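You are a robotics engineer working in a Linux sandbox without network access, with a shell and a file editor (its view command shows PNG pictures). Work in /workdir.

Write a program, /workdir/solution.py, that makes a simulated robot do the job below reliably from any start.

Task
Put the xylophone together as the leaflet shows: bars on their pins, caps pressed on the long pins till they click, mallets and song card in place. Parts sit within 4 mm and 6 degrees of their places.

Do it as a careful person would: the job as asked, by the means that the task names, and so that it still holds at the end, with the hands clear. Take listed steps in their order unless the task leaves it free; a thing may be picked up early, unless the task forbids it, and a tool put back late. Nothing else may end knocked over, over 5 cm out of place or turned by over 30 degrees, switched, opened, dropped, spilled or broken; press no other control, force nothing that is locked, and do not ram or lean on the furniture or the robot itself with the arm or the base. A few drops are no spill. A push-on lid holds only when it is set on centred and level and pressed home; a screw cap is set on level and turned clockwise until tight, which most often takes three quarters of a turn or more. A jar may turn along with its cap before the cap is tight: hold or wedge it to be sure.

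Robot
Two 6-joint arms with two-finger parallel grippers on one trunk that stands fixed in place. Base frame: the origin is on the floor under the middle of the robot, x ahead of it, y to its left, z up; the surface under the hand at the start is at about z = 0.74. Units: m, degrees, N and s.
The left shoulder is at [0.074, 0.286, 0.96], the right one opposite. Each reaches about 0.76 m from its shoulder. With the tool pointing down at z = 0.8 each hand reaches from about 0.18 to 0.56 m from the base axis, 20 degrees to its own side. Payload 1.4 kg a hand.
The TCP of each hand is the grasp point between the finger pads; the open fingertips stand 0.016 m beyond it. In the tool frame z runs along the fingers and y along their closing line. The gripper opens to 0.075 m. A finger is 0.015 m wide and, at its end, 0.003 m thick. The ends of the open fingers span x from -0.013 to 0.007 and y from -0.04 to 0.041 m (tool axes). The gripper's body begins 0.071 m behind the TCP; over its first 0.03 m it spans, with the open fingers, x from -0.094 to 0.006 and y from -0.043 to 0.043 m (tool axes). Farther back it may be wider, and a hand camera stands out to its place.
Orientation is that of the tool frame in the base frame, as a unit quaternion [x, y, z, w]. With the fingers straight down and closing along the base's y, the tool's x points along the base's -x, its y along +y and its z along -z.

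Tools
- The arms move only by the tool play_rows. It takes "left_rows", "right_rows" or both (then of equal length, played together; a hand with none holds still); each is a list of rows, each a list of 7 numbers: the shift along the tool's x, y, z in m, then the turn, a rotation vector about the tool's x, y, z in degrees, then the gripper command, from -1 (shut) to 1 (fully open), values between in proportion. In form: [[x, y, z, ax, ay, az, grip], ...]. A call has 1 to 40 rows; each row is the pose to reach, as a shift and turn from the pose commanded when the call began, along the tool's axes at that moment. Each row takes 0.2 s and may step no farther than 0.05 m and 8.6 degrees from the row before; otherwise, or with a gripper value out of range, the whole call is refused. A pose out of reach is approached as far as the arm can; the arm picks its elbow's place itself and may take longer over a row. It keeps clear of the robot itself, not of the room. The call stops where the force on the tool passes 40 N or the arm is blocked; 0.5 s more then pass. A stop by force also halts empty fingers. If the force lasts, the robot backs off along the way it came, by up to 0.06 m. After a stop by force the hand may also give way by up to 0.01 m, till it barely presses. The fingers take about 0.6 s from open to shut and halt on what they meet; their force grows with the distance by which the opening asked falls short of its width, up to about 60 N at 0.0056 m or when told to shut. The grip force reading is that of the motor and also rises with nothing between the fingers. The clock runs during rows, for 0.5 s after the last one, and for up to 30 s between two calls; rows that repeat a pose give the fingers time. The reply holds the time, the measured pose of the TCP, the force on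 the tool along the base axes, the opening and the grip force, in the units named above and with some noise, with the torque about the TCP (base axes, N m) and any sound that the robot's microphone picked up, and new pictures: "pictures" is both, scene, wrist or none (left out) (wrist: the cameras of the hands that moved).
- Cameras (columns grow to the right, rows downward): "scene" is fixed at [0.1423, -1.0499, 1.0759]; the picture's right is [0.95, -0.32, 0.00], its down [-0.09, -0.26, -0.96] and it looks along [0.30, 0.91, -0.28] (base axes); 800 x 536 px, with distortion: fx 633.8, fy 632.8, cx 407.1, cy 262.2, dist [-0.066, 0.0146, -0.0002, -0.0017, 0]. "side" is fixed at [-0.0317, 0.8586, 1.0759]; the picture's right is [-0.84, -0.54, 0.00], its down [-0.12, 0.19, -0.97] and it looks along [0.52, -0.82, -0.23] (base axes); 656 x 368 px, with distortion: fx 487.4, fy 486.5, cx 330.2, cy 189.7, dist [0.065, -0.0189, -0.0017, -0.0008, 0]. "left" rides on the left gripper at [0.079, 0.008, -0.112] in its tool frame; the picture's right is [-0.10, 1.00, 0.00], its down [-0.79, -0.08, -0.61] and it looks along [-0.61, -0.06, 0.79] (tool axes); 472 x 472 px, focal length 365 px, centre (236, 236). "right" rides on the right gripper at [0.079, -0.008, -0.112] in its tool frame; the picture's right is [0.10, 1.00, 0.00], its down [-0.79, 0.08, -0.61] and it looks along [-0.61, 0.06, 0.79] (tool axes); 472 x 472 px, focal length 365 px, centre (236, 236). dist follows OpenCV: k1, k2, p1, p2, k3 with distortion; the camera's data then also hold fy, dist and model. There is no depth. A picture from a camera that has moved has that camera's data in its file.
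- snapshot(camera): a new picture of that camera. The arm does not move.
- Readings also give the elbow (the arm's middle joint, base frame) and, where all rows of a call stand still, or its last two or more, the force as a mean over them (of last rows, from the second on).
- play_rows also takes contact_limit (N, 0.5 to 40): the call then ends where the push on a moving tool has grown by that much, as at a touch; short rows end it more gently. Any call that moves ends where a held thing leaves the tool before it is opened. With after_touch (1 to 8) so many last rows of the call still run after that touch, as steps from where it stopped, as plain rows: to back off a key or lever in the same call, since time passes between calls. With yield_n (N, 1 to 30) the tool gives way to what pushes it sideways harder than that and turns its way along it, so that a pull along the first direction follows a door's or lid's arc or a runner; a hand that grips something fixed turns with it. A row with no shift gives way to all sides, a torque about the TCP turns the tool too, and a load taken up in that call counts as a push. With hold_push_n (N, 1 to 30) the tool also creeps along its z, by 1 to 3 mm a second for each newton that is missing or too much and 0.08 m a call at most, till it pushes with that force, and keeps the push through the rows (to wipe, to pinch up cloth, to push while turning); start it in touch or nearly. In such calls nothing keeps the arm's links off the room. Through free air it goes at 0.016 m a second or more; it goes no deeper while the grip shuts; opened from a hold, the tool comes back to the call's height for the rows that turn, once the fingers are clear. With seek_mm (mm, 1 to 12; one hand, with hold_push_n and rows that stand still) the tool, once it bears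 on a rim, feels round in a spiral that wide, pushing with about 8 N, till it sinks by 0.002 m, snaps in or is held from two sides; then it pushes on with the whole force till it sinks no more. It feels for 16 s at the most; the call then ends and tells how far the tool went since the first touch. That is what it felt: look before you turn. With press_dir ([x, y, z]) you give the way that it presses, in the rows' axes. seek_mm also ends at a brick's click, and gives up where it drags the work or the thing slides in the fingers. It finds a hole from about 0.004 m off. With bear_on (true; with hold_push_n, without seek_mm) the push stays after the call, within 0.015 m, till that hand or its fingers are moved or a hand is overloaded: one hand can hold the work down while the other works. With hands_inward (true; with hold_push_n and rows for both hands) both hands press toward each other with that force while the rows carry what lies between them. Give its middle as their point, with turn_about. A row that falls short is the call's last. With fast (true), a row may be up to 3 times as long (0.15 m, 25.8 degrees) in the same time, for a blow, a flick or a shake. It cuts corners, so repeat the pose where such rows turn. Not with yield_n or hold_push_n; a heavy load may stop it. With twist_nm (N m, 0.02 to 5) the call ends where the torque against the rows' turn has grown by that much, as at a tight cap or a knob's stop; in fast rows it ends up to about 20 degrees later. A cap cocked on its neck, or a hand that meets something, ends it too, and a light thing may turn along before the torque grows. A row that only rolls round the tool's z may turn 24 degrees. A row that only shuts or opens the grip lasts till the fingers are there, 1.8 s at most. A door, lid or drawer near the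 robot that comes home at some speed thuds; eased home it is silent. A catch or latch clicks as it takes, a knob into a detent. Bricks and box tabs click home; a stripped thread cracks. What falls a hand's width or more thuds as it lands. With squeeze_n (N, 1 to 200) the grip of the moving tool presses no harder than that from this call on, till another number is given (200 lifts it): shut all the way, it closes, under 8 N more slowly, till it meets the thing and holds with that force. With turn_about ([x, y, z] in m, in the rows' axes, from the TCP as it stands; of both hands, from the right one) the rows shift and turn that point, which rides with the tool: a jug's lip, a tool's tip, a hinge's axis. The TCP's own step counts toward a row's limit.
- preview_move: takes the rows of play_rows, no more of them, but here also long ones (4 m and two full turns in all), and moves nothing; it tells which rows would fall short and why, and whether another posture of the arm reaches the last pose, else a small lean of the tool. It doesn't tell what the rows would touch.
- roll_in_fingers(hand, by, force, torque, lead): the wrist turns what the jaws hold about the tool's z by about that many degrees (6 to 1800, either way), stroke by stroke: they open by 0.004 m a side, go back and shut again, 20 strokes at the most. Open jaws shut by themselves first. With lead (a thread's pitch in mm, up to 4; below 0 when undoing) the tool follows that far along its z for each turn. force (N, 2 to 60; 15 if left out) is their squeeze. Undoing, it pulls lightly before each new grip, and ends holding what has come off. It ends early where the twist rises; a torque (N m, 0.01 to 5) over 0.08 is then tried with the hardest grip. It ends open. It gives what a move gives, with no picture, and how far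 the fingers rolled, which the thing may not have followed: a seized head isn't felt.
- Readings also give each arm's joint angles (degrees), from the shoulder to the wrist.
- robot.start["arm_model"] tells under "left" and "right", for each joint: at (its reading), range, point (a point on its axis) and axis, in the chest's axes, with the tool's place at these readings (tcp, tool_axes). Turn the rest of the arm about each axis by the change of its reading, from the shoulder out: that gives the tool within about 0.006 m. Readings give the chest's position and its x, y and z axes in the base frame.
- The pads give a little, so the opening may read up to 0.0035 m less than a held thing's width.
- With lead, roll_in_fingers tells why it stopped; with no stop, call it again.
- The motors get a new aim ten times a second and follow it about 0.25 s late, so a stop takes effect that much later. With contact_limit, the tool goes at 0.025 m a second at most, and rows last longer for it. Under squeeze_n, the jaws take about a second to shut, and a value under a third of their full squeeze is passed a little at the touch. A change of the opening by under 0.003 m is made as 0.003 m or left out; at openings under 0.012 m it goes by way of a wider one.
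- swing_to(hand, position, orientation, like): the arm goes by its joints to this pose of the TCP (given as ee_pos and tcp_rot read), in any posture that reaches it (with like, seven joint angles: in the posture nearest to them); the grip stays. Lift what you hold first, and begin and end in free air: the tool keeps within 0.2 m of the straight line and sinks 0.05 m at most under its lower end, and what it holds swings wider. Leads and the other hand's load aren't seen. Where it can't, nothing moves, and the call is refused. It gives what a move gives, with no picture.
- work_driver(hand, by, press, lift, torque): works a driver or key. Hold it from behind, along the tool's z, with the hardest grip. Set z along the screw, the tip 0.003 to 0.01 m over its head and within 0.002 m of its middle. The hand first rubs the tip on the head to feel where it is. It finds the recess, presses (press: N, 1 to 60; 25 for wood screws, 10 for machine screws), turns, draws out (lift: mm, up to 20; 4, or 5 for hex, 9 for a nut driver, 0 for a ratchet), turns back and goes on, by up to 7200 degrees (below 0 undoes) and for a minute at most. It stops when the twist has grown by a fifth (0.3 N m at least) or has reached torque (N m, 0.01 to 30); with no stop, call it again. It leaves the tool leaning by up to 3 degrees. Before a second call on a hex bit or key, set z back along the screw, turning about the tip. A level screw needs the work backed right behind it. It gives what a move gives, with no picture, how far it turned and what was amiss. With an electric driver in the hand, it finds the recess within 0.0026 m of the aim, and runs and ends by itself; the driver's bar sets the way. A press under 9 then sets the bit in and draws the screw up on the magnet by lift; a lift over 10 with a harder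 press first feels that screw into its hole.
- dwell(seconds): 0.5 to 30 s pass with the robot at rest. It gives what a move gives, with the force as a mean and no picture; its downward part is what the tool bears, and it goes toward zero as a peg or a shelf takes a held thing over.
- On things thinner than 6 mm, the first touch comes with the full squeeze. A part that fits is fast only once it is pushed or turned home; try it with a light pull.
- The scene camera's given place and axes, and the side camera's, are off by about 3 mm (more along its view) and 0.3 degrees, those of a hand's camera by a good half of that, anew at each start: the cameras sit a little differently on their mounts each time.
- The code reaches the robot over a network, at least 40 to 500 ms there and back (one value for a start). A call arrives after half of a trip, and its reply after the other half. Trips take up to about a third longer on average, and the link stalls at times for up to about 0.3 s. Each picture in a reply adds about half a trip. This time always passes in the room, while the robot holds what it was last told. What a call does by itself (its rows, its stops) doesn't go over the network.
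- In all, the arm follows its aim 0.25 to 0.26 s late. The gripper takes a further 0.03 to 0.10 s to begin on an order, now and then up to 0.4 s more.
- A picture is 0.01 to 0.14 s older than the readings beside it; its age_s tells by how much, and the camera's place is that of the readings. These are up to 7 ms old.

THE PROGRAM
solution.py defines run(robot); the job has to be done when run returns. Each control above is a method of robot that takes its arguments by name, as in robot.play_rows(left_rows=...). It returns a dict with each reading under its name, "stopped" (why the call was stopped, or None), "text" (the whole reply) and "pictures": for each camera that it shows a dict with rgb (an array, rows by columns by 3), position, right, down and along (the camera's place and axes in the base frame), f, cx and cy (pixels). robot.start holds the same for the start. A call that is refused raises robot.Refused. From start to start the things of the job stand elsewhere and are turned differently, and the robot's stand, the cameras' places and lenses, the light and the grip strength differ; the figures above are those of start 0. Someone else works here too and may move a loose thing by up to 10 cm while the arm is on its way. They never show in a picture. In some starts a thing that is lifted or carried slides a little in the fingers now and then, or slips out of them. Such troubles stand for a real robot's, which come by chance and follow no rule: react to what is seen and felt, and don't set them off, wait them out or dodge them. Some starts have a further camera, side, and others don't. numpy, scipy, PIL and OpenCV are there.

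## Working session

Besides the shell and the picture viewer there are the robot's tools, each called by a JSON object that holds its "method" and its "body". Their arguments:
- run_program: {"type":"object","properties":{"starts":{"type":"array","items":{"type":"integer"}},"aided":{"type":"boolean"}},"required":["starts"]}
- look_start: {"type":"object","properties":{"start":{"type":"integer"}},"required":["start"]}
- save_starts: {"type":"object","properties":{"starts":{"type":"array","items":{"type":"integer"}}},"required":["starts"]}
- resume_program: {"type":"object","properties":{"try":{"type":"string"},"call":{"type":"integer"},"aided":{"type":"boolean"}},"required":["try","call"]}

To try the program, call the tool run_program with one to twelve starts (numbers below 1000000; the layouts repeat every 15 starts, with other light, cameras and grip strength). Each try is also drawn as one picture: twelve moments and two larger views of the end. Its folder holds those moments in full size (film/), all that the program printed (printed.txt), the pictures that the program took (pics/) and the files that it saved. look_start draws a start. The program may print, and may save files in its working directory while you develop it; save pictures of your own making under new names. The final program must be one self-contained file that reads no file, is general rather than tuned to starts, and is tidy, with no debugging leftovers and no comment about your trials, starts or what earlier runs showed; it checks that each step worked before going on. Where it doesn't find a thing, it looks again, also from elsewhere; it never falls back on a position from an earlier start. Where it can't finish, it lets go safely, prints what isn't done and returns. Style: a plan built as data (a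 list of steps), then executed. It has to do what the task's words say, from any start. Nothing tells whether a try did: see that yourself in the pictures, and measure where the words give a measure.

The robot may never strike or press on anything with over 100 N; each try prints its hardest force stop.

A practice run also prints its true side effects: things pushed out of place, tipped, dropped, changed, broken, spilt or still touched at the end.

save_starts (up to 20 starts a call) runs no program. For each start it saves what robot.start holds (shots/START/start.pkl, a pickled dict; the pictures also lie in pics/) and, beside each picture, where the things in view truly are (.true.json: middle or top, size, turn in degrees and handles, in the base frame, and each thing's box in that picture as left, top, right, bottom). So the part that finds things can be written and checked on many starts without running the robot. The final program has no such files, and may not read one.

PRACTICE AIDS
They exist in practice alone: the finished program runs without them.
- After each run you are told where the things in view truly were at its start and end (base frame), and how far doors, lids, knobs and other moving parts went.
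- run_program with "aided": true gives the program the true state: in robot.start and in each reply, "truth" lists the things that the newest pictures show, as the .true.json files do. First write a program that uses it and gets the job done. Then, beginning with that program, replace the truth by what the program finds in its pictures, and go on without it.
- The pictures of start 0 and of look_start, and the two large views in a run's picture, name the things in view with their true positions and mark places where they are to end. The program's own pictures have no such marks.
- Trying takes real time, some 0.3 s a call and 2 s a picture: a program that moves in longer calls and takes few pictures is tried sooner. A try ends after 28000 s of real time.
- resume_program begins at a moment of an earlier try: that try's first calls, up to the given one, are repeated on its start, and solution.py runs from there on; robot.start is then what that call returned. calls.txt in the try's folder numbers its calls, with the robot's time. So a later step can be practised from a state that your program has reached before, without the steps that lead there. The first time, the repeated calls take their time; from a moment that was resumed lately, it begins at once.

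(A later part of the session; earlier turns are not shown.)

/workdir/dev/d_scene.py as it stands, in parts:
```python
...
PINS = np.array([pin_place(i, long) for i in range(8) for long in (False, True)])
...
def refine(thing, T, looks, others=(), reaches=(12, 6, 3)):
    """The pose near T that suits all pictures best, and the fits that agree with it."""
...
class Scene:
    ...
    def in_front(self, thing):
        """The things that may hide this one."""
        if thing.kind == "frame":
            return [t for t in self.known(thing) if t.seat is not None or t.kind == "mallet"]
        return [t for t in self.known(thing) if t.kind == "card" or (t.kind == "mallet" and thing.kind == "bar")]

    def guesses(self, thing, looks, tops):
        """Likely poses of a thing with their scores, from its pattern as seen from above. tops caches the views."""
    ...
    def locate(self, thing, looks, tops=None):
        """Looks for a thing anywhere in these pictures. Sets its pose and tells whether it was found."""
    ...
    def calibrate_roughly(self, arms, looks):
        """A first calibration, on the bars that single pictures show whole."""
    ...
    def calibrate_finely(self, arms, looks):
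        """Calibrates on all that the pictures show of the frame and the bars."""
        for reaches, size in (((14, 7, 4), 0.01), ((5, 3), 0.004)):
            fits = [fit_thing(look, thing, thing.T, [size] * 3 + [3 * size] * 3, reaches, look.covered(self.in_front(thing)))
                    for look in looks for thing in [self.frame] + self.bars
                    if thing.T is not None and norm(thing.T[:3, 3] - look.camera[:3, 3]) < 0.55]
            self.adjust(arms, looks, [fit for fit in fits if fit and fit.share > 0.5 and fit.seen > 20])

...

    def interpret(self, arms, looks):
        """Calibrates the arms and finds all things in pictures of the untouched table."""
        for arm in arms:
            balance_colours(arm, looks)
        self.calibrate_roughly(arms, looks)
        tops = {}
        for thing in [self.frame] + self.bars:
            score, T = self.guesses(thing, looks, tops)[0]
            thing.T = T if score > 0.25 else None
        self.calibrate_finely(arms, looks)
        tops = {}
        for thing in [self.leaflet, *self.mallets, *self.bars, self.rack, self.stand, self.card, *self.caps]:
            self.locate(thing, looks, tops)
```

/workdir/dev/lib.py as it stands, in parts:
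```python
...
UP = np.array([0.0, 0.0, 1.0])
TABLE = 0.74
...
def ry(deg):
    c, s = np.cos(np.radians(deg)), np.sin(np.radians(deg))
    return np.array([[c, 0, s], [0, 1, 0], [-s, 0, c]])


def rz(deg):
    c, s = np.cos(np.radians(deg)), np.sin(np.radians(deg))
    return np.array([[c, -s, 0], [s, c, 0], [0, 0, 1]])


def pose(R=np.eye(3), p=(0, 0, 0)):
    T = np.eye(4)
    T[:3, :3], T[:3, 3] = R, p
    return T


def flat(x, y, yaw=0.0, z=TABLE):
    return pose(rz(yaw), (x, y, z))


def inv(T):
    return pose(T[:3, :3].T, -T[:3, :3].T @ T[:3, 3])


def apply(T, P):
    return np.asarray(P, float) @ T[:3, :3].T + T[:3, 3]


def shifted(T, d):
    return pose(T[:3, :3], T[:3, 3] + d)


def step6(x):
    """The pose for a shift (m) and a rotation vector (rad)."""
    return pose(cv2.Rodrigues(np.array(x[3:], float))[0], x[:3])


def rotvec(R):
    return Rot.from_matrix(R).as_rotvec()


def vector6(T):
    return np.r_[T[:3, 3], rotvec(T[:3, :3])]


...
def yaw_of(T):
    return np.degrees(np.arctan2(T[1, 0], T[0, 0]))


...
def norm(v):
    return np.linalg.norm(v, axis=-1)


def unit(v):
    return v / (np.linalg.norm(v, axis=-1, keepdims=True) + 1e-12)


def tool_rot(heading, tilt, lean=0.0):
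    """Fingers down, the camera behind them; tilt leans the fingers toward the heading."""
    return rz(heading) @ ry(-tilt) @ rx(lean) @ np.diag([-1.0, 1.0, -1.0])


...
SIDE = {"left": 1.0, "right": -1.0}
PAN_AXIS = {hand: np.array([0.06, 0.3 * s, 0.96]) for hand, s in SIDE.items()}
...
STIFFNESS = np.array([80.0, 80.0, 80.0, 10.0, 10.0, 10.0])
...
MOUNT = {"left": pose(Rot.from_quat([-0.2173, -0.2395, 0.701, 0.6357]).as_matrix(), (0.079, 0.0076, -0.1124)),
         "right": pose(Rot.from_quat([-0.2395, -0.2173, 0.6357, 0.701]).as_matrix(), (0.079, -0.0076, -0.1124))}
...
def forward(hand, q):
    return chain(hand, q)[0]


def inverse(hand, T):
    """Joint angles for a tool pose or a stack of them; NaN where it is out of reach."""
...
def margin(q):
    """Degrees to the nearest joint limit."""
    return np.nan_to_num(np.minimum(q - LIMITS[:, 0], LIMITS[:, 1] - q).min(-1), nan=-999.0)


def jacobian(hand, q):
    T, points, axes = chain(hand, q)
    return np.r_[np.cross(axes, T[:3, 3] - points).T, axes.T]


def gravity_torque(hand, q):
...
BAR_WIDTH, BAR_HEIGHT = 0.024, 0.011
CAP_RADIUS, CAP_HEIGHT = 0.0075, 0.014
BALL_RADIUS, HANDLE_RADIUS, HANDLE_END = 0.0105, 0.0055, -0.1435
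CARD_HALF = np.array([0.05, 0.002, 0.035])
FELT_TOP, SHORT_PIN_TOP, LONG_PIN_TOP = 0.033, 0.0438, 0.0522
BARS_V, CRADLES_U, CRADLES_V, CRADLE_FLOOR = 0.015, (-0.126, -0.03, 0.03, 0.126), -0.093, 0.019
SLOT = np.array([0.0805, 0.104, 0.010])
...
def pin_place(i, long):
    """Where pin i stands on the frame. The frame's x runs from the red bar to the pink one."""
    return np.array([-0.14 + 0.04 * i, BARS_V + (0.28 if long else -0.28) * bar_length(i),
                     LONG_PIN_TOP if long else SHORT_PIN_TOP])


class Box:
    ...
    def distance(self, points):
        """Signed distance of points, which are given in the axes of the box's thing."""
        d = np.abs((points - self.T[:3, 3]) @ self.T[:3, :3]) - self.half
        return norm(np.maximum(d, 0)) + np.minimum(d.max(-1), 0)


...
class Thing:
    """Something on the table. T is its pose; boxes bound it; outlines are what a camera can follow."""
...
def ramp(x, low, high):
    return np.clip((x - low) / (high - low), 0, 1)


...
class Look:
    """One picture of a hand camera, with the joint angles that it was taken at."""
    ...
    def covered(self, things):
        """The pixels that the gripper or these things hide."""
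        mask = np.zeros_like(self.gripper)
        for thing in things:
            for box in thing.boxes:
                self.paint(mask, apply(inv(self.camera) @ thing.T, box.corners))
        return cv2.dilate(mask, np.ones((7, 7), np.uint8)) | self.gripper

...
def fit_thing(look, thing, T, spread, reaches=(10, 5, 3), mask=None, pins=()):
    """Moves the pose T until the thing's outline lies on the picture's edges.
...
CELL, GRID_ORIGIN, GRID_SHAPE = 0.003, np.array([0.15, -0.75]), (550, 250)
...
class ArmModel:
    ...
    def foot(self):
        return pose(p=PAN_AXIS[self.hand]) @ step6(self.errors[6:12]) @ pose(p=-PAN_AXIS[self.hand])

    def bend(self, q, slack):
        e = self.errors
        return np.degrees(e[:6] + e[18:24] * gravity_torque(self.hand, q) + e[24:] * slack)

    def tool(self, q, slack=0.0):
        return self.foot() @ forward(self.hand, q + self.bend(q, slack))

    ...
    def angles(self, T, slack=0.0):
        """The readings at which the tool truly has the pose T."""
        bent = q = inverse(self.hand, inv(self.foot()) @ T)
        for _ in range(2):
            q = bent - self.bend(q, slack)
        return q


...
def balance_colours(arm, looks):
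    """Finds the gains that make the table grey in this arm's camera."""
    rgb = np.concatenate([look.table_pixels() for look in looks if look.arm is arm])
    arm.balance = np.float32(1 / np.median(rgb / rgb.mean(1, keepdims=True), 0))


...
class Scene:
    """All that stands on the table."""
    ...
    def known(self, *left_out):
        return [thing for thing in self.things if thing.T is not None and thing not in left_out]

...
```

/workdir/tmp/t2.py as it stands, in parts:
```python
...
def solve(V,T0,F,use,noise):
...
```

```bash
cd /workdir
cat > dev/e_arm.py <<'EOF'

# ----------------------------------------------------------------------------- moving an arm

FRICTION = np.array([0.38, 0.34, 0.7, 0.8, 0.7, 0.7])
DROOP = np.array([0.0, 0.15, 0.15, 0.0, 0.0, 0.0])
RUN_UP = np.array([0.7, 0.8, 1.0, 1.3, 1.0, 1.0])
SHOULDER = np.eye(6)[1]
FINE_JOINTS = [0, 1, 3, 5]


class Setback(Exception):
    """A step did not go as planned."""


class Arm(ArmModel):
    """One arm. q is what its joints read, aim is what they were last told; it has the thing held at the pose hold."""

    def __init__(self, robot, hand):
        super().__init__(hand)
        self.robot, self.grip, self.held, self.hold = robot, 1.0, None, None
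        self.q = self.aim = np.delete(robot.start[hand + "_joint angles"], 2)
        self.in_step = False
        self.read(robot.start)

    def read(self, reply):
        q = np.delete(reply[self.hand + "_joint angles"], 2)
        J = np.radians(jacobian(self.hand, q)[:3])
        q = q + J.T @ np.linalg.solve(J @ J.T + 6e-6 * np.eye(3), reply[self.hand + "_ee_pos"] - forward(self.hand, q)[:3, 3])
        self.slack, self.q = np.clip(self.slack + (q - self.q) / 0.5, -1, 1), q
        self.reply, self.opening = reply, reply[self.hand + "_opening"]

    @property
    def T(self):
        return self.tool(self.q, self.slack)

    def look(self):
        return Look(self, self.robot.snapshot(camera=self.hand)["pictures"][self.hand], self.opening)

    def swing(self, q):
        """Goes to these joint angles whatever the aim was, which also makes the aim known."""
        T = forward(self.hand, q)
        self.read(self.robot.swing_to(hand=self.hand, position=T[:3, 3].tolist(), like=np.insert(q, 2, 0).tolist(),
                                      orientation=Rot.from_matrix(T[:3, :3]).as_quat().tolist()))
        self.aim, self.in_step = q, not self.reply["stopped"]

    def rows_between(self, a, b):
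        move = jacobian(self.hand, (a + b) / 2) @ np.radians(b - a)
        return max(norm(move[:3]) / 0.036, np.degrees(norm(move[3:])) / 7, np.abs(b - a).max() / 7)

    def play(self, path, **options):
        """Takes the aim through these joint angles, in a row each or more. Gives what the robot said of it."""
        aims, said = [self.aim], ""
        for q in path:
            aims += list(np.linspace(aims[-1], q, int(self.rows_between(aims[-1], q)) + 2)[1:])
        for first in range(1, len(aims), 22):
            origin, part = inv(forward(self.hand, self.aim)), aims[first:first + 22]
            moves = [vector6(origin @ forward(self.hand, q)) for q in part]
            rows = [[*move[:3].tolist(), *np.degrees(move[3:]).tolist(), self.grip] for move in moves]
            self.read(self.robot.play_rows(**{self.hand + "_rows": rows}, **options))
            self.aim, said = part[-1], said + self.reply["text"]
            if self.reply["stopped"]:
                self.aim, self.in_step = self.q, False
                raise Setback(f"the {self.hand} arm was stopped: {self.reply['stopped']}")
        return said

    def aim_for(self, q, way=0.0, force=(0, 0, 0), torque=(0, 0, 0)):
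        """The aim at which the joints, coming this way, rest at q while the tool pushes with this force."""
        friction = FRICTION + 0.1 * SHOULDER * np.abs(gravity_torque(self.hand, q))
        load = jacobian(self.hand, q).T @ np.r_[force, torque]
        return q + friction * np.clip(way, -1, 1) - DROOP + np.degrees(load / STIFFNESS)

    def follow(self, corners):
        """Goes through these joint angles at an even pace, easing in and out."""
        corners = np.array([self.q, *corners])
        marks = np.r_[0, np.cumsum([self.rows_between(a, b) + 1e-6 for a, b in zip(corners, corners[1:])])]
        pace = np.r_[0.5, np.ones(int(marks[-1] / 0.85)), 0.5, 0.2]
        points = np.array([np.interp(np.r_[0, np.cumsum(pace)] / pace.sum() * marks[-1], marks, c) for c in corners.T]).T
        ways = np.diff(points, axis=0) / pace[:, None] / 0.3
        self.play([self.aim_for(q, way) for q, way in zip(points[1:], ways)])

    def glide(self, T, force=(0, 0, 0), torque=(0, 0, 0), step=0.008, rest=1):
        """Moves the tool straight to the pose T."""
        start, goal = self.T, self.angles(T, self.slack)
        if not margin(goal) > 0:
            raise Setback(f"the {self.hand} arm cannot reach there")
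        move = vector6(inv(start) @ T)
        shares = np.linspace(0, 1, int(max(norm(move[:3]) / step, norm(move[3:]) / 0.05)) + 2)
        points = [self.angles(start @ step6(move * s), self.slack) for s in shares]
        aims = [self.aim_for(q, (goal - self.q) / 0.4, force, torque) for q in points if margin(q) > 0]
        return self.play(aims + aims[-1:] * rest)

    def rise(self, height):
        self.glide(self.raised(self.T, height), step=0.012, rest=0)

    def raised(self, T, height, pull=0.0):
        """The pose T lifted, and drawn toward the shoulder as far as it takes to be in reach."""
        inward = unit((PAN_AXIS[self.hand] - T[:3, 3]) * (1, 1, 0))
        for extra in np.arange(0, 0.2, 0.005):
            lifted = shifted(T, UP * height + inward * (pull + extra))
            if self.angles(lifted)[2] > min(40, self.angles(T)[2]):
                break
        return lifted

    def set_grip(self, opening, **options):
        """Opens or shuts the fingers while the joints stay at ease."""
        self.grip = float(np.clip(opening / 0.0375 - 1, -1, 1))
        self.play([self.aim_for(self.q)] * 4, **options)

    def landing(self, T, point):
        """What the fine joints lack for the tool to head as in T, with this point of it where T has it.

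        Also gives by how much the point would miss, sideways, and the heading, if only the shoulder went on.
        """
        now = self.T
        J = np.radians(jacobian(self.hand, self.q + self.bend(self.q, self.slack)))
        J = np.r_[J[:3] + np.cross(J[3:].T, now[:3, :3] @ point).T, J[5:]][:, FINE_JOINTS]
        miss = np.r_[apply(T, point) - apply(now, point), rotvec(T[:3, :3] @ now[:3, :3].T)[2]]
        lack = np.zeros(6)
        lack[FINE_JOINTS] = np.linalg.solve(J, miss)
        miss = miss - J[:, 1] * miss[2] / J[2, 1]
        return lack, norm(miss[:2]), abs(np.degrees(miss[3])), np.abs(lack[FINE_JOINTS]) * norm(J[:2].T)

    def poise(self, T, point, tolerance, turn_tolerance=2.0, gap=0.7):
        """Trims the joints till lowering the shoulder, by about gap degrees, will land the tool's point as in T.

        The joints stick and slip, so each trim takes a run-up, and is tried till it comes out close enough.
        """
        bias = np.zeros(6)
        for attempt in range(14):
            lack, miss, turn, shares = self.landing(T, point)
            if miss < tolerance * (1 + 0.05 * attempt) and turn < turn_tolerance and lack[1] > 0.25:
                break
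            lack[1] -= gap
            moving = np.zeros(6, bool)
            moving[FINE_JOINTS] = (shares[0] > 0.6 * tolerance, abs(lack[1]) > gap - 0.25,
                                   shares[2] > 0.6 * tolerance, turn > 0.7 * turn_tolerance)
            moving[3] |= not moving.any()
            goal = self.q + lack * moving
            back = np.minimum(goal - RUN_UP * moving, self.q)
            end = self.aim_for(goal + bias * moving, 1.0 * moving)
            self.play([self.aim_for(back, -1.0 * (back < self.q))] * 2 + [self.aim_for(back, 1.0 * moving), end, end])
            bias += 0.4 * np.clip(goal - self.q, -0.6, 0.6) * moving
        note('poise', attempt, round(miss * 1e3, 2), round(turn, 2), lack.round(2))
        return self.landing(T, point)[1] < 2 * tolerance

    def lower(self, degrees, force=0.0):
        """Turns the shoulder alone, which takes the tool down; what it meets there gets about this force."""
        load = np.degrees(-force * jacobian(self.hand, self.q)[2, 1] / STIFFNESS[1])
        first, last = (self.aim_for(self.q + SHOULDER * d, SHOULDER) for d in (0, degrees + load))
        self.play([*np.linspace(first, last, int((degrees + load) / 0.4) + 2), last])
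EOF
cat > dev/f_plan.py <<'EOF'

# ----------------------------------------------------------------------------- planning grasps and paths

WIDTH = {"bar": BAR_WIDTH, "cap": 2 * CAP_RADIUS, "mallet": 2 * HANDLE_RADIUS, "card": 2 * CARD_HALF[1]}
TURNS = {kind: np.array([pose(rz(a)) for a in range(0, 360, step)])
         for kind, step in (("bar", 180), ("cap", 15), ("mallet", 360), ("card", 180))}
SIDE_GAPS = (0.012, 0.008, 0.0045)
PARK = {hand: pose(tool_rot(30 * s, 0), (0.27, 0.45 * s, 0.98)) for hand, s in SIDE.items()}
TRUNK = Thing("trunk", "fixture", [Box((0, 0, 0.826), (0.166, 0.434, 0.031)), Box((0, 0, 1.2), (0.07, 0.07, 0.4))]
              + [Box(p - 0.03 * UP, (0.06, 0.06, 0.09)) for p in PAN_AXIS.values()], [])
TRUNK.T = np.eye(4)


def hand_spheres(opening):
    """Spheres, as centre and radius in the tool frame, that stand for the fingers, the gripper and the wrist."""
    rows = [(0.088, 0, -0.122, 0.021), (0.055, 0, -0.115, 0.018), (0.025, 0, -0.11, 0.018)]
    rows += [(-0.044, 0, z, 0.045) for z in (-0.12, -0.16, -0.2, -0.24)]
    rows += [(x, y, -0.08, 0.018) for x in np.linspace(-0.078, -0.01, 4) for y in (-0.03, 0, 0.03)]
    for z in (0.016, 0.011, 0.005, -0.002, -0.01, -0.02, -0.03, -0.041, -0.052):
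        back = np.interp(z, (-0.052, -0.03, 0.016), (-0.094, -0.05, -0.006))
        thick = np.interp(z, (-0.06, -0.008, 0.016), (0.029, 0.008, 0.003))
        rows += [(x, s * (opening / 2 + y), z, 0) for x in np.linspace(back, 0.006, 3 + (z < 0) + (z < -0.025))
                 for y in (0, thick) for s in (-1, 1)]
    return np.array(rows, float)


def thing_spheres(thing, T=np.eye(4)):
    """Points all over a thing, as spheres without radius."""
    points = [apply(box.T, np.stack(np.meshgrid(*[np.linspace(-h, h, int(h / 0.005) + 2) for h in box.half]), -1).reshape(-1, 3))
              for box in thing.boxes]
    return np.pad(apply(T, np.concatenate(points)), ((0, 0), (0, 1)))


def gaps(spheres, poses, things, limit=0.025):
    """The distance, up to the limit, from the spheres in each pose to each thing and, last, to the table."""
    P = np.einsum("nij,mj->nmi", poses[:, :3, :3], spheres[:, :3]) + poses[:, None, :3, 3]
    result = np.full((len(poses), len(things) + 1), limit)
    result[:, -1] = np.minimum((P[..., 2] - spheres[:, 3]).min(1) - TABLE, limit)
    low, high = (P - spheres[:, 3:]).min(1), (P + spheres[:, 3:]).max(1)
    for k, thing in enumerate(things):
        corners = apply(thing.T, np.concatenate([box.corners for box in thing.boxes]))
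        least, most = corners.min(0) - limit, corners.max(0) + limit
        rows = np.flatnonzero(((high > least) & (low < most)).all(1))
        n, m = np.nonzero(((P[rows] + spheres[:, 3:] > least) & (P[rows] - spheres[:, 3:] < most)).all(-1))
        if len(n):
            local = apply(inv(thing.T), P[rows[n], m])
            np.minimum.at(result[:, k], rows[n], np.min([box.distance(local) for box in thing.boxes], 0) - spheres[m, 3])
    return result


def fingertip_pose(point, heading, tilt):
    """The tool pose whose lowest fingertip edge is as high as the point, with the middle of the pads over it."""
    R = tool_rot(heading, tilt)
    middle = R @ (0.006 * tilt / 45, 0, 0.016)
    lowest = min((R @ (x, 0, 0.016))[2] for x in (-0.006, 0.006))
    return pose(R, np.array(point) - (middle[0], middle[1], lowest))


class Grasps:
    """The ways to hold a thing: tool poses in its axes, how awkward each is, and which suit fine work."""

    def __init__(self, thing):
        reach = thing.boxes[0].half[0]
        spots = {"bar": [(x * reach, 0.0015, 2 * x * x) for x in (0, -0.3, 0.3, -0.6, 0.6, -0.88, 0.88)],
                 "cap": [(0, 0.0025, 0)],
                 "mallet": [(x, -0.0045, 200 * (x + 0.06) ** 2) for x in (-0.025, -0.045, -0.06, -0.08, -0.1, -0.13)],
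                 "card": [(x, 0.048, 400 * x * x) for x in (0, -0.02, 0.02, -0.038, 0.038)]}[thing.kind]
        rows = [(fingertip_pose((x, 0, z), heading, tilt), cost + ((tilt - 8) / 25) ** 2, tilt)
                for x, z, cost in spots for heading in ((0, 180) if thing.kind == "mallet" else (0,))
                for tilt in (-20, -10, 0, 10, 20, 30, 38, 46)]
        self.poses, self.cost, tilt = map(np.array, zip(*rows))
        self.fine = (tilt <= 30) & (self.cost < 2)


class Move:
    """One carry: the arm takes the thing, turned by turn, with the tool at grasp, and brings it to the goal."""

    def __init__(self, arm, thing, grasp, turn, goal, openings, cost):
        self.arm, self.thing, self.grasp, self.turn, self.goal = arm, thing, grasp, turn, goal
        self.openings, self.cost = openings, cost


class Planner:
    def __init__(self, scene, arms):
        self.scene, self.arms = scene, arms
        self.grasps = {thing: Grasps(thing) for thing in scene.things if thing.kind in WIDTH}
        self.reserved = np.zeros(GRID_SHAPE, bool)

    def obstacles(self, *left_out):
        return self.scene.known(*left_out) + [TRUNK]

    def strain(self, arm, poses):
        """How awkward these tool poses are for an arm; infinite where it cannot take them."""
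        q = inverse(arm.hand, inv(arm.foot()) @ poses) - arm.bend(np.array([0, 50, 65, 45, 90, 0.0]), 0.0)
        room, elbow = margin(q), np.nan_to_num(q[..., 2])
        cost = ramp(room, 20, 5) + 3 * ramp(elbow, 65, 30) ** 2 + ((np.nan_to_num(q[..., 4]) - 90) / 60) ** 2
        return np.where((room > 5) & (elbow > 30) & (poses[..., 1, 3] * SIDE[arm.hand] > -0.25), cost, np.inf)

    def reach(self, arm, thing, T):
        """The strain of each grasp on a thing at T, or at a stack of poses, for each of its like turns."""
        return self.strain(arm, (T[..., None, :, :] @ TURNS[thing.kind])[..., None, :, :] @ self.grasps[thing].poses)

    def room(self, thing, poses, others):
        """For tool poses at a thing: the best opening, and the gaps that it leaves to each obstacle."""
        corridor = np.concatenate([poses + pose(np.zeros((3, 3)), UP * h) * np.r_[1, 1, 1, 0][:, None] for h in (0, 0.012, 0.03)])
        found = []
        for side in SIDE_GAPS:
            near = gaps(hand_spheres(WIDTH[thing.kind] + 2 * side), corridor, others, side).reshape(3, len(poses), -1).min(0)
            near[:, -1] = np.where(near[:, -1] > -0.001, side, near[:, -1])
            found.append(near)
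        best = np.argmax(np.min(found, -1) - 1e-6 * np.arange(3)[:, None], 0)
        return WIDTH[thing.kind] + 2 * np.array(SIDE_GAPS)[best], np.array(found)[best, np.arange(len(poses))]

    def options(self, arm, thing, T, others):
        """For each grasp on a thing at T: its cost with the best turn, that turn, and the opening."""
        cost = self.reach(arm, thing, T)
        openings, ok = np.zeros(cost.shape), np.isfinite(cost)
        if ok.any():
            poses = (T @ TURNS[thing.kind])[:, None] @ self.grasps[thing].poses
            openings[ok], near = self.room(thing, poses[ok], others)
            cost[ok] += np.where(near.min(1) > 0.002, 3 * ramp(near.min(1), 0.009, 0.002) ** 2, np.inf)
        best = cost.argmin(0)
        return cost.min(0), TURNS[thing.kind][best], openings[best, np.arange(len(best))]

    def carry(self, thing, start, goal, fine, arms=None):
        """The best single carry from start to goal, or None."""
        grasps, others, moves = self.grasps[thing], self.obstacles(thing), []
        for arm in arms or self.arms:
            (take, turn, opening), (put, end, release) = (self.options(arm, thing, T, others) for T in (start, goal))
            cost = np.where(grasps.fine | (not fine), take + put + grasps.cost, np.inf)
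            k = cost.argmin()
            if np.isfinite(cost[k]):
                moves.append(Move(arm, thing, grasps.poses[k], turn[k], goal @ end[k], (opening[k], release[k]), cost[k]))
        return min(moves, key=lambda move: move.cost, default=None)

    def free_spots(self, thing):
        """Poses in which the thing could lie on the table, and the free room round each."""
        taken = self.scene.taken(self.obstacles(thing)) | self.reserved
        room = cv2.distanceTransform(np.uint8(~taken), cv2.DIST_L2, 5) * CELL
        lying = pose(ry(-2), (0.066, 0, BALL_RADIUS)) if thing.kind == "mallet" else np.eye(4)
        yaws = {"bar": range(0, 180, 30), "mallet": range(0, 360, 30)}.get(thing.kind, (0,))
        spots = np.array([flat(x, y, yaw) @ lying for x in np.arange(0.24, 0.6, 0.025)
                          for y in np.arange(-0.4, 0.58, 0.025) for yaw in yaws])
        points = np.einsum("nij,mj->nmi", spots[:, :2, :3], thing_spheres(thing)[:, :3]) + spots[:, None, :2, 3]
        cells = np.clip(np.round((points - GRID_ORIGIN) / CELL).astype(int), 0, np.array(GRID_SHAPE[::-1]) - 1)
        room = room[cells[..., 1], cells[..., 0]].min(1)
        ok = (room > 0.012) & (points[..., 1].min(1) > -0.43) & (points[..., 0].min(1) > 0.19)
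        return spots[ok], room[ok]

    def relay(self, thing, goal):
        """A carry to a free spot from which one more carry takes the thing to its goal, or None."""
        grasps, (spots, room) = self.grasps[thing], self.free_spots(thing)
        others = self.obstacles(thing)
        first, second = [], []
        for arm in self.arms:
            there = self.reach(arm, thing, spots).min(1) + grasps.cost
            first.append((there + self.options(arm, thing, thing.T, others)[0]).min(1))
            second.append((there + np.where(grasps.fine, self.reach(arm, thing, goal).min(0), np.inf)).min(1))
        cost = (np.min(first, 0) + np.minimum(np.min(second, 0), 20) + 3 * ramp(room, 0.045, 0.012) ** 2
                + 2 * norm(spots[:, :2, 3] - thing.T[:2, 3]))
        for k in np.argsort(cost)[:12]:
            move = np.isfinite(cost[k]) and self.carry(thing, thing.T, spots[k], False)
            if move:
                return move
        return None

    def route(self, arm, goal):
        """The corners, in joint angles, of the lowest path to the goal that keeps well clear of all things."""
        spheres = hand_spheres(max(arm.opening, 0.0375 * (arm.grip + 1)))
        if arm.held:
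            spheres = np.r_[spheres, thing_spheres(arm.held, arm.hold)]
        ends, others, routes = (arm.T, arm.tool(goal)), self.obstacles(arm.held), []
        for level, pull in ((0, 0), (0.82, 0), (0.84, 0), (0.86, 0), (0.89, 0), (0.86, 0.07), (0.89, 0.07), (0.93, 0),
                            (0.93, 0.07), (0.93, 0.15), (0.98, 0.15), (0.95, -0.07)):
            tops = [arm.raised(T, max(level - T[2, 3], 0), 0.0) for T in ends]
            corners = [arm.q] + [arm.angles(T) for T in (tops[0], *(arm.raised(T, 0, pull) for T in tops), tops[1])] + [goal]
            if not margin(np.array(corners[1:-1])).min() > 0:
                continue
            poses = np.array([arm.tool(q) for a, b in zip(corners, corners[1:])
                              for q in np.linspace(a, b, int(2.5 * arm.rows_between(a, b)) + 2)[1:]])
            from_ends = np.min([norm((poses - T)[:, :2, 3]) + 0.1 * norm((poses - T)[:, :3, 0]) for T in ends], 0)
            spare = (gaps(spheres, poses, others).min(1) - np.minimum(0.016, from_ends)).min()
            routes.append((min(spare, 0), -len(routes), corners[1:]))
            if spare >= 0:
                break
        if not routes or max(routes)[0] < -0.012:
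            raise Setback(f"the {arm.hand} arm finds no free path")
        return max(routes)[2]

    def seat_of(self, thing, place=None):
        """Where a thing belongs, in the frame's axes. place is the number of a cap's pin or a mallet's cradles."""
        place = thing.index if place is None else place
        if thing.kind == "bar":
            return flat(pin_place(place, True)[0], BARS_V, 90, FELT_TOP)
        if thing.kind == "cap":
            return flat(*pin_place(place, True)[:2], 0, FELT_TOP + BAR_HEIGHT)
        if thing.kind == "mallet":
            return flat(0, CRADLES_V, 180 * place, CRADLE_FLOOR + HANDLE_RADIUS) @ pose(p=(0.155, 0, 0))
        return pose(p=SLOT)
EOF
cat > dev/z_log.py <<'EOF'


# ---- development only
import pickle, time
class Logged:
    def __init__(s, robot):
        s.robot, s.start, s.Refused, s.log = robot, robot.start, robot.Refused, LOG
        s.keep('start', {}, robot.start)
    def keep(s, name, kw, r):
        r = dict(r); r['pictures'] = {c: {k: v for k, v in p.items() if k != 'rgb'} for c, p in (r.get('pictures') or {}).items()}
        s.log.append((name, kw, r, time.process_time()))
    def __getattr__(s, name):
        def call(**kw):
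            r = getattr(s.robot, name)(**kw); s.keep(name, kw, r); return r
        return call
_run = run
def run(robot):
    R = Logged(robot)
    try: _run(R)
    finally:
        pickle.dump((R.log, NOTE), open('log.pkl', 'wb'))
        open('notes.txt', 'w').write('\n'.join(f'{n[0]} ' + ' '.join(map(str, n[1:])) for n in NOTE if n[1] != 'state'))
EOF
cat > dev/y_note.py <<'EOF'

LOG, NOTE = [], []
def note(*a): NOTE.append((len(LOG) - 1, *a))
np.set_printoptions(precision=4, suppress=True, linewidth=170)
EOF
cat > dev/build.sh <<'EOF'
#!/bin/sh
# usage: build.sh [extra files] ; lib.py = library + note()
cd /workdir/dev; cat $(ls [a-h]_*.py) y_note.py > lib.py; cat lib.py "$@" > ../solution.py
EOF
cat >> dev/u.py <<'EOF'
class Dummy:
    def __init__(s,st=0): s.start=start(st)
def world(s):
    import lib
    E,P,G=pickle.load(open(f'/workdir/tmp/sc{s}.pkl','rb')); sc=lib.Scene(); rb=Dummy(s); arms=[lib.Arm(rb,h) for h in lib.SIDE]
    for a in arms: a.errors,a.balance=E[a.hand]
    for t in sc.things: t.T=P[t.name]
    return sc,arms
EOF
dev/build.sh; cat > tmp/t5.py <<'EOF'
import sys,time; sys.path.insert(0,'/workdir/dev')
from u import *; from lib import *
for s in map(int,sys.argv[1:]):
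    sc,arms=world(s); pl=Planner(sc,arms)
    for t in sc.bars+sc.caps+sc.mallets+[sc.card]:
        t0=time.time(); goal=sc.frame.T@pl.seat_of(t); m=pl.carry(t,t.T,goal,True); kind='direct'
        if m is None and t.kind!='card': m=pl.relay(t,goal); kind='relay'
        print(s,t.name,t.T[:2,3].round(2),m and (kind,m.arm.hand,round(m.cost,1),np.round(m.openings,3),m.grasp[:3,3].round(3),round(np.degrees(np.arcsin(m.grasp[0,2]))),m.goal[:2,3].round(2)),round(time.time()-t0,1))
EOF
python3 tmp/t5.py 11
```

```text
11 red bar [0.57 0.39] ('direct', 'left', np.float64(1.6), array([0.048, 0.033]), array([-0.003,  0.   ,  0.019]), 20, array([0.22, 0.06])) 0.1
11 orange bar [ 0.74 -0.34] None 0.3
11 yellow bar [0.59 0.2 ] None 0.3
11 green bar [ 0.47 -0.23] ('direct', 'right', np.float64(1.8), array([0.048, 0.04 ]), array([0.055, 0.   , 0.018]), 10, array([0.34, 0.06])) 0.1
11 teal bar [0.31 0.31] ('direct', 'left', np.float64(0.0), array([0.048, 0.048]), array([-0.001,  0.   ,  0.018]), 10, array([0.38, 0.06])) 0.1
11 blue bar [ 0.37 -0.16] ('direct', 'right', np.float64(0.3), array([0.048, 0.048]), array([-0.003,  0.   ,  0.019]), 20, array([0.42, 0.06])) 0.1
11 purple bar [0.5  0.62] ('direct', 'left', np.float64(1.1), array([0.048, 0.048]), array([-0.005,  0.   ,  0.018]), 30, array([0.46, 0.06])) 0.1
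11 pink bar [ 0.62 -0.16] ('direct', 'right', np.float64(1.5), array([0.048, 0.048]), array([-0.005,  0.   ,  0.018]), 30, array([0.5 , 0.06])) 0.1
11 cap 1 [0.64 0.31] ('direct', 'left', np.float64(1.2), array([0.039, 0.031]), array([-0.005,  0.   ,  0.019]), 30, array([0.22, 0.1 ])) 0.2
11 cap 2 [ 0.3  -0.35] ('direct', 'right', np.float64(0.0), array([0.039, 0.039]), array([-0.001,  0.   ,  0.019]), 10, array([0.26, 0.1 ])) 0.2
11 cap 3 [0.55 0.29] ('direct', 'left', np.float64(0.2), array([0.039, 0.039]), array([-0.003,  0.   ,  0.02 ]), 20, array([0.3, 0.1])) 0.2
11 cap 4 [ 0.54 -0.14] ('direct', 'right', np.float64(0.1), array([0.039, 0.039]), array([-0.001,  0.   ,  0.019]), 10, array([0.34, 0.1 ])) 0.2
11 cap 5 [0.64 0.15] ('direct', 'left', np.float64(3.2), array([0.039, 0.039]), array([-0.005,  0.   ,  0.019]), 30, array([0.38, 0.09])) 0.1
11 cap 6 [ 0.35 -0.27] ('direct', 'right', np.float64(0.2), array([0.039, 0.039]), array([-0.003,  0.   ,  0.02 ]), 20, array([0.42, 0.09])) 0.1
11 cap 7 [0.41 0.27] ('direct', 'left', np.float64(0.0), array([0.039, 0.039]), array([-0.001,  0.   ,  0.019]), 10, array([0.46, 0.09])) 0.1
11 cap 8 [ 0.7 -0.1] ('relay', 'right', np.float64(3.2), array([0.039, 0.039]), array([-0.007,  0.   ,  0.018]), 46, array([ 0.59, -0.07])) 0.2
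11 mallet 1 [ 0.45 -0.19] ('relay', 'right', np.float64(0.3), array([0.035, 0.035]), array([-0.099, -0.   ,  0.012]), -10, array([ 0.26, -0.16])) 0.6
11 mallet 2 [ 0.51 -0.52] ('relay', 'right', np.float64(0.1), array([0.035, 0.035]), array([-0.06 ,  0.   ,  0.012]), 0, array([ 0.26, -0.29])) 0.6
11 song card [0.58 0.49] ('direct', 'left', np.float64(0.9), array([0.028, 0.028]), array([-0.005,  0.   ,  0.065]), 30, array([0.44, 0.15])) 0.0
```

```bash
cd /workdir && ls dev && cat > tmp/t6.py <<'EOF'
import sys,time; sys.path.insert(0,'/workdir/dev')
from u import *; from lib import *
sc,arms=world(11); pl=Planner(sc,arms)
for t in sc.mallets:
    goal=sc.frame.T@pl.seat_of(t); a=arms[1]; print(t.T[:3,3],yaw_of(t.T),goal[:3,3],yaw_of(goal))
    for T in (t.T,goal):
        print(pl.reach(a,t,T).reshape(6,16).round(1)[2]); print(pl.options(a,t,T,pl.obstacles(t))[0].reshape(6,16).round(1)[2])
EOF
python3 tmp/t6.py
```

```text
a_base.py
b_things.py
build.sh
c_vision.py
d_scene.py
e_arm.py
exp1.py
exp2.py
exp3.py
exp4.py
exp5.py
expc.py
f_plan.py
fit0.py
kin.py
lib.py
u.py
y_note.py
z_log.py
[ 0.4481 -0.1933  0.7563] 127.90512933658185 [ 0.5117 -0.0464  0.7645] 0.5918685714729774
[0.9 inf inf inf inf inf inf inf 0.1 0.  0.  0.  0.1 0.2 0.3 0.5]
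[inf inf inf inf inf inf inf inf inf inf inf inf inf inf inf inf]
[inf inf 0.1 0.  0.  0.1 0.1 0.2 inf inf inf inf inf inf inf inf]
[inf inf 0.1 0.  0.  0.1 0.1 0.2 inf inf inf inf inf inf inf inf]
[ 0.5077 -0.523   0.7462] -32.12099508709618 [ 0.2017 -0.0496  0.7645] -179.40813142852704
[inf  1.  0.  0.  0.  0.  0.  0. inf inf inf inf inf inf inf inf]
[inf  1.  0.  0.  0.  0.  0.  0. inf inf inf inf inf inf inf inf]
[inf inf inf inf inf inf inf inf 0.1 0.  0.  0.  0.1 0.2 0.3 0.4]
[inf inf inf inf inf inf inf inf 0.1 0.  0.  1.8 inf inf inf inf]
```

```bash
cd /workdir && cat > dev/g_skills.py <<'EOF'

# ----------------------------------------------------------------------------- the work

# Places of the left hand, as x, y, z, heading and tilt, from which its camera covers its half of the table.
SURVEY = [(0.21, 0.53, 0.97, -5, -5), (0.26, 0.42, 0.95, -5, 20), (0.32, 0.48, 0.96, -70, -5), (0.38, 0.6, 0.98, -70, -20),
          (0.49, 0.52, 0.93, -10, 20), (0.52, 0.47, 0.95, 30, 20), (0.54, 0.41, 0.94, 5, 20), (0.54, 0.29, 0.94, -20, 20),
          (0.52, 0.18, 0.92, -20, 20), (0.46, 0.16, 0.95, -90, 15), (0.26, 0.25, 0.98, -45, 5), (0.37, 0.1, 1.01, 85, -20),
          (0.21, 0.03, 0.93, 20, 20)]
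ENTRY = {"bar": 0.022, "cap": 0.011, "mallet": 0.008, "card": 0.014}
SQUEEZE = {"bar": 200, "cap": 35, "mallet": 200, "card": 30}


class Worker:
    def __init__(self, robot):
        self.arms = [Arm(robot, hand) for hand in SIDE]
        self.scene = Scene()
        self.planner = Planner(self.scene, self.arms)
        self.busy = None

    def use(self, arm):
        """Gets the other arm out of the way."""
        other, self.busy = self.busy, arm
        if other not in (None, arm):
            other.follow(self.planner.route(other, other.angles(PARK[other.hand])))

    def travel(self, arm, T):
        self.use(arm)
        if not arm.in_step:
            arm.swing(arm.q)
        arm.follow(self.planner.route(arm, arm.angles(T)))

    def sweep(self):
        """Pictures of the whole table."""
        looks = []
        for arm in self.arms:
            s, arm.grip = SIDE[arm.hand], -0.8
            for x, y, z, heading, tilt in SURVEY:
                arm.follow([inverse(arm.hand, pose(tool_rot(s * heading, tilt), (x, s * y, z)))])
                looks.append(arm.look())
            arm.follow([arm.angles(PARK[arm.hand])])
        return looks

    def views_of(self, arm, point, distances, count):
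        """Tool poses, as unlike as can be, from which the arm's camera sees a point."""
        sight = apply(MOUNT[arm.hand], np.outer(distances, unit(np.array([0, -0.3, 1]))))
        poses = np.array([pose(R, point - R @ s) for s in sight for heading in range(-130, 131, 26)
                          for R in (tool_rot(heading, tilt, lean) for tilt in (-15, 5, 25) for lean in (-20, 0, 20))])
        poses = poses[(self.planner.strain(arm, poses) < 1.6) & (poses[:, 2, 3] > 0.86) & (poses[:, 0, 3] < 0.6)]
        poses = poses[gaps(hand_spheres(0.075), poses, self.planner.obstacles(), 0.04).min(1) > 0.035] if len(poses) else poses
        if not len(poses):
            return []
        q = inverse(arm.hand, poses) * (2, 2, 2, 2, 2, 1)
        chosen = [np.argmin(norm(q - arm.q * (2, 2, 2, 2, 2, 1)))]
        while len(chosen) < min(count, len(q)):
            chosen.append(np.argmax(norm(q[:, None] - q[chosen]).min(1)))
        return list(poses[sorted(chosen, key=lambda k: q[k, 5])])

    def survey(self):
        for arm in self.arms[::-1]:
            arm.swing(arm.angles(PARK[arm.hand]))
        looks = self.sweep()
        self.scene.sketch(self.arms, looks)
        for arm in self.arms:
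            for T in self.views_of(arm, self.scene.frame.T[:3, 3], (0.27, 0.34, 0.42), 6):
                self.travel(arm, T)
                looks.append(arm.look())
        self.scene.complete(self.arms, looks)

    def take(self, move):
        arm, thing = move.arm, move.thing
        arm.grip = move.openings[0] / 0.0375 - 1
        self.travel(arm, arm.raised(thing.T @ move.turn @ move.grasp, 0.05))
        T, fits = refine(thing, thing.T, [arm.look()], self.scene.in_front(thing))
        note('pre', thing.name, vector6(inv(thing.T) @ T), [(f.seen, round(f.share, 2)) for f in fits])
        if not fits:
            raise Setback(f"the {thing.name} is not where it was")
        thing.T = T @ move.turn
        goal = thing.T @ move.grasp
        arm.glide(shifted(goal, UP * 0.025))
        arm.glide(shifted(goal, UP * 0.006), step=0.005)
        arm.poise(goal, np.array([0, 0, 0.012]), 0.0015)
        arm.lower(arm.landing(goal, np.array([0, 0, 0.012]))[0][1])
        note('at', vector6(inv(goal) @ arm.T), arm.T[:3, 3] - goal[:3, 3])
        note('state', thing.name, thing.T, arm.T)
        arm.look()
        arm.set_grip(0, squeeze_n=SQUEEZE[thing.kind])
        note('opening', arm.opening, arm.reply[arm.hand + '_grip_force'], arm.T[:3, 3] - goal[:3, 3])
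        look = arm.look()
        arm.held, arm.hold = thing, inv(arm.T) @ thing.T
        T, fits = refine(thing, thing.T, [look])
        note('held', vector6(inv(thing.T) @ T), [(f.seen, round(f.share, 2)) for f in fits])
        if fits:
            arm.hold = inv(arm.T) @ T
        arm.rise(0.05)

    def seat(self, move):
        arm, thing, frame = move.arm, move.thing, self.scene.frame
        seat = inv(frame.T) @ move.goal
        F = frame.T
        for height in (0.025, 0.007):
            T = shifted(F @ seat, UP * (ENTRY[thing.kind] + height)) @ inv(arm.hold)
            self.travel(arm, T) if height > 0.01 else arm.glide(T, step=0.005)
            look = arm.look()
            thing.T = arm.T @ arm.hold
            fit = fit_thing(look, frame, F, [0.002, 0.002, 0.001, 0.003, 0.003, 0.008], (10, 5, 3),
                            look.covered(self.scene.in_front(frame) + [thing]), PINS)
            note('frame', vector6(inv(F) @ fit.T), fit.seen, round(fit.share, 2), fit.pins)
            note('state', thing.name, thing.T, arm.T, fit.T, arm.hold)
            F = fit.T
            fit = fit_thing(look, thing, thing.T, [0.002] * 3 + [0.02] * 3)
            note('inhand', fit and (vector6(inv(thing.T) @ fit.T), fit.seen, round(fit.share, 2)))
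        entry = shifted(F @ seat, UP * ENTRY[thing.kind]) @ inv(arm.hold)
        point = arm.hold[:3, 3]
        arm.poise(entry, point, 0.0007, 0.5 if thing.kind != 'cap' else 3)
        arm.look()
        arm.lower(arm.landing(entry, point)[0][1] + 0.5, 1)
        note('lowered', (inv(F @ seat) @ arm.T @ arm.hold)[:3, 3], arm.reply[arm.hand + '_ft_force'])
        arm.look()
        for force in (3, 6, 12, 20, 28) if thing.kind == 'cap' else (3, 6):
            said = arm.glide(F @ seat @ inv(arm.hold), (0, 0, -force), step=0.003, rest=2)
            note('pressed', force, vector6(inv(F @ seat) @ arm.T @ arm.hold), arm.reply[arm.hand + '_ft_force'], [l for l in said.split('\n') if 'sound' in l or 'click' in l])
        arm.set_grip(0)
        arm.look()
        arm.set_grip(move.openings[1])
        arm.held, thing.seat, thing.T = None, seat, F @ seat
        arm.rise(0.05)
        arm.look()
EOF
python3 - <<'EOF'
import re
p='/workdir/dev/d_scene.py'; s=open(p).read()
i=s.index('    def interpret(')
s=s[:i]+'''    def sketch(self, arms, looks):
        """Calibrates the arms roughly and finds about where the frame and the bars are."""
        for arm in arms:
            balance_colours(arm, looks)
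        self.calibrate_roughly(arms, looks)
        tops = {}
        for thing in [self.frame] + self.bars:
            score, T = self.guesses(thing, looks, tops)[0]
            thing.T = T if score > 0.25 else None

    def complete(self, arms, looks):
        """Calibrates the arms finely and finds all things."""
        self.calibrate_finely(arms, looks)
        tops = {}
        for thing in [self.leaflet, *self.mallets, *self.bars, self.rack, self.stand, self.card, *self.caps]:
            self.locate(thing, looks, tops)
'''
open(p,'w').write(s)
EOF
cat >> dev/y_note.py <<'EOF'
def save_state(w, tag=''):
    import pickle, copy
    robot = w.arms[0].robot
    for a in w.arms: a.robot = None
    note('saved', tag)
    d = {'arms': [{k: v for k, v in a.__dict__.items() if k not in ('reply', 'held')} | {'held': a.held and a.held.name} for a in w.arms],
         'things': {t.name: (t.T, t.seat) for t in w.scene.things}, 'busy': w.busy and w.busy.hand, 'extra': {k: v for k, v in w.__dict__.items() if k not in ('arms', 'scene', 'planner', 'busy')}}
    pickle.dump(d, open(f'state_{len(LOG) - 1}.pkl', 'wb'))
    for a in w.arms: a.robot = robot
def load_state(w, d):
    robot = w.arms[0].robot; by = {t.name: t for t in w.scene.things}
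    for a, v in zip(w.arms, d['arms']):
        a.__dict__.update(v); a.robot = robot; a.held = by.get(v['held'])
        if d['busy'] == a.hand: w.busy = a
    for n, (T, seat) in d['things'].items(): by[n].T, by[n].seat = T, seat
    w.__dict__.update(d['extra'])
EOF
cat > dev/exp6.py <<'EOF'

def run(robot):
    import os
    print(os.getcwd(), os.path.exists('/workdir/dev/u.py'))
    w = Worker(robot); sc, pl = w.scene, w.planner
    w.survey(); save_state(w, 'survey')
    for t, place in ((sc.bars[4], 4), (sc.bars[5], 5), (sc.bars[6], 6), (None, 4), (None, 5), (sc.card, 0)):
        try:
            if t is None:
                ms = [pl.carry(c, c.T, sc.frame.T @ pl.seat_of(c, place), True, [w.arms[place % 2]]) for c in sc.caps if c.seat is None]
                m = min([m for m in ms if m], key=lambda m: m.cost)
            else: m = pl.carry(t, t.T, sc.frame.T @ pl.seat_of(t, place), True)
            w.take(m); save_state(w, 'taken'); w.seat(m); save_state(w, 'seated')
        except Setback as e: note('SETBACK', e)
    w.use(None)
EOF
dev/build.sh exp6.py z_log.py && python3 -c "import solution"
```

```text
(no output)
```

{"method": "run_program", "body": {"starts": [11,26]}}

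```text
start 11: the program ran to its end; ended at 400 s after 257 calls; force stops 0; side effects: none; picture: runs/008_start11/film.png
truly, at the start (base frame, m): xylophone frame middle [0.355, 0.045, 0.769], turned 1.0 degrees; xylophone bar middle [0.568, 0.395, 0.745], turned 73.0 degrees; xylophone bar middle [0.74, -0.332, 0.745], turned 14.0 degrees; xylophone bar middle [0.59, 0.197, 0.745], turned -5.0 degrees; xylophone bar middle [0.471, -0.232, 0.745], turned -83.0 degrees; xylophone bar middle [0.308, 0.307, 0.745], turned 72.0 degrees; xylophone bar middle [0.373, -0.16, 0.745], turned -53.0 degrees; xylophone bar middle [0.491, 0.62, 0.745], turned -19.0 degrees; xylophone bar middle [0.618, -0.156, 0.745], turned -81.0 degrees; xylophone mallet middle [0.491, -0.243, 0.757], turned 128.0 degrees; xylophone mallet middle [0.453, -0.486, 0.748], turned -32.0 degrees; song card middle [0.576, 0.497, 0.781], turned 6.0 degrees; pin cap middle [0.407, 0.274, 0.747], turned -32.0 degrees; pin cap middle [0.644, 0.155, 0.747], turned -86.0 degrees; pin cap middle [0.635, 0.307, 0.747], turned -60.0 degrees; pin cap middle [0.552, 0.291, 0.747], turned -7.0 degrees
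truly, at the end (base frame, m): xylophone frame middle [0.355, 0.045, 0.769], turned 1.0 degrees; xylophone bar middle [0.568, 0.395, 0.745], turned 73.0 degrees; xylophone bar middle [0.74, -0.332, 0.745], turned 14.0 degrees; xylophone bar middle [0.59, 0.197, 0.745], turned -5.0 degrees; xylophone bar middle [0.471, -0.232, 0.745], turned -83.0 degrees; xylophone bar middle [0.374, 0.062, 0.781], turned 1.0 degrees; xylophone bar middle [0.416, 0.062, 0.789], turned 4.0 degrees; xylophone bar middle [0.454, 0.063, 0.781], turned -179.0 degrees; xylophone bar middle [0.618, -0.156, 0.745], turned -81.0 degrees; xylophone mallet middle [0.491, -0.243, 0.757], turned 128.0 degrees; xylophone mallet middle [0.453, -0.486, 0.748], turned -32.0 degrees; song card middle [0.431, 0.153, 0.789], turned 1.0 degrees; pin cap middle [0.374, 0.095, 0.796], turned -120.0 degrees; pin cap middle [0.644, 0.155, 0.747], turned -86.0 degrees; pin cap middle [0.635, 0.307, 0.747], turned -60.0 degrees; pin cap middle [0.552, 0.291, 0.747], turned -7.0 degrees
/workdir/runs/008_start11 True

start 26: the program ran to its end; ended at 441 s after 266 calls; force stops 0; side effects: none; picture: runs/008_start26/film.png
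truly, at the start (base frame, m): xylophone frame middle [0.355, 0.045, 0.769], turned 1.0 degrees; xylophone bar middle [0.568, 0.395, 0.745], turned 73.0 degrees; xylophone bar middle [0.74, -0.332, 0.745], turned 14.0 degrees; xylophone bar middle [0.59, 0.197, 0.745], turned -5.0 degrees; xylophone bar middle [0.471, -0.232, 0.745], turned -83.0 degrees; xylophone bar middle [0.308, 0.307, 0.745], turned 72.0 degrees; xylophone bar middle [0.373, -0.16, 0.745], turned -53.0 degrees; xylophone bar middle [0.491, 0.62, 0.745], turned -19.0 degrees; xylophone bar middle [0.618, -0.156, 0.745], turned -81.0 degrees; xylophone mallet middle [0.491, -0.243, 0.757], turned 128.0 degrees; xylophone mallet middle [0.453, -0.486, 0.748], turned -32.0 degrees; song card middle [0.576, 0.497, 0.781], turned 6.0 degrees; pin cap middle [0.407, 0.274, 0.747], turned -32.0 degrees; pin cap middle [0.644, 0.155, 0.747], turned -86.0 degrees; pin cap middle [0.635, 0.307, 0.747], turned -60.0 degrees; pin cap middle [0.552, 0.291, 0.747], turned -7.0 degrees
truly, at the end (base frame, m): xylophone frame middle [0.355, 0.045, 0.769], turned 1.0 degrees; xylophone bar middle [0.568, 0.395, 0.745], turned 73.0 degrees; xylophone bar middle [0.74, -0.332, 0.745], turned 14.0 degrees; xylophone bar middle [0.59, 0.197, 0.745], turned -5.0 degrees; xylophone bar middle [0.471, -0.232, 0.745], turned -83.0 degrees; xylophone bar middle [0.374, 0.062, 0.781], turned 1.0 degrees; xylophone bar middle [0.415, 0.062, 0.781], turned 1.0 degrees; xylophone bar middle [0.454, 0.064, 0.781], turned -179.0 degrees; xylophone bar middle [0.618, -0.156, 0.745], turned -81.0 degrees; xylophone mallet middle [0.491, -0.243, 0.757], turned 128.0 degrees; xylophone mallet middle [0.453, -0.486, 0.748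], turned -32.0 degrees; song card middle [0.431, 0.152, 0.789], turned 1.0 degrees; pin cap middle [0.374, 0.095, 0.796], turned -118.0 degrees; pin cap middle [0.644, 0.155, 0.747], turned -86.0 degrees; pin cap middle [0.635, 0.307, 0.747], turned -60.0 degrees; pin cap middle [0.552, 0.291, 0.747], turned -7.0 degrees
/workdir/runs/008_start26 True
```

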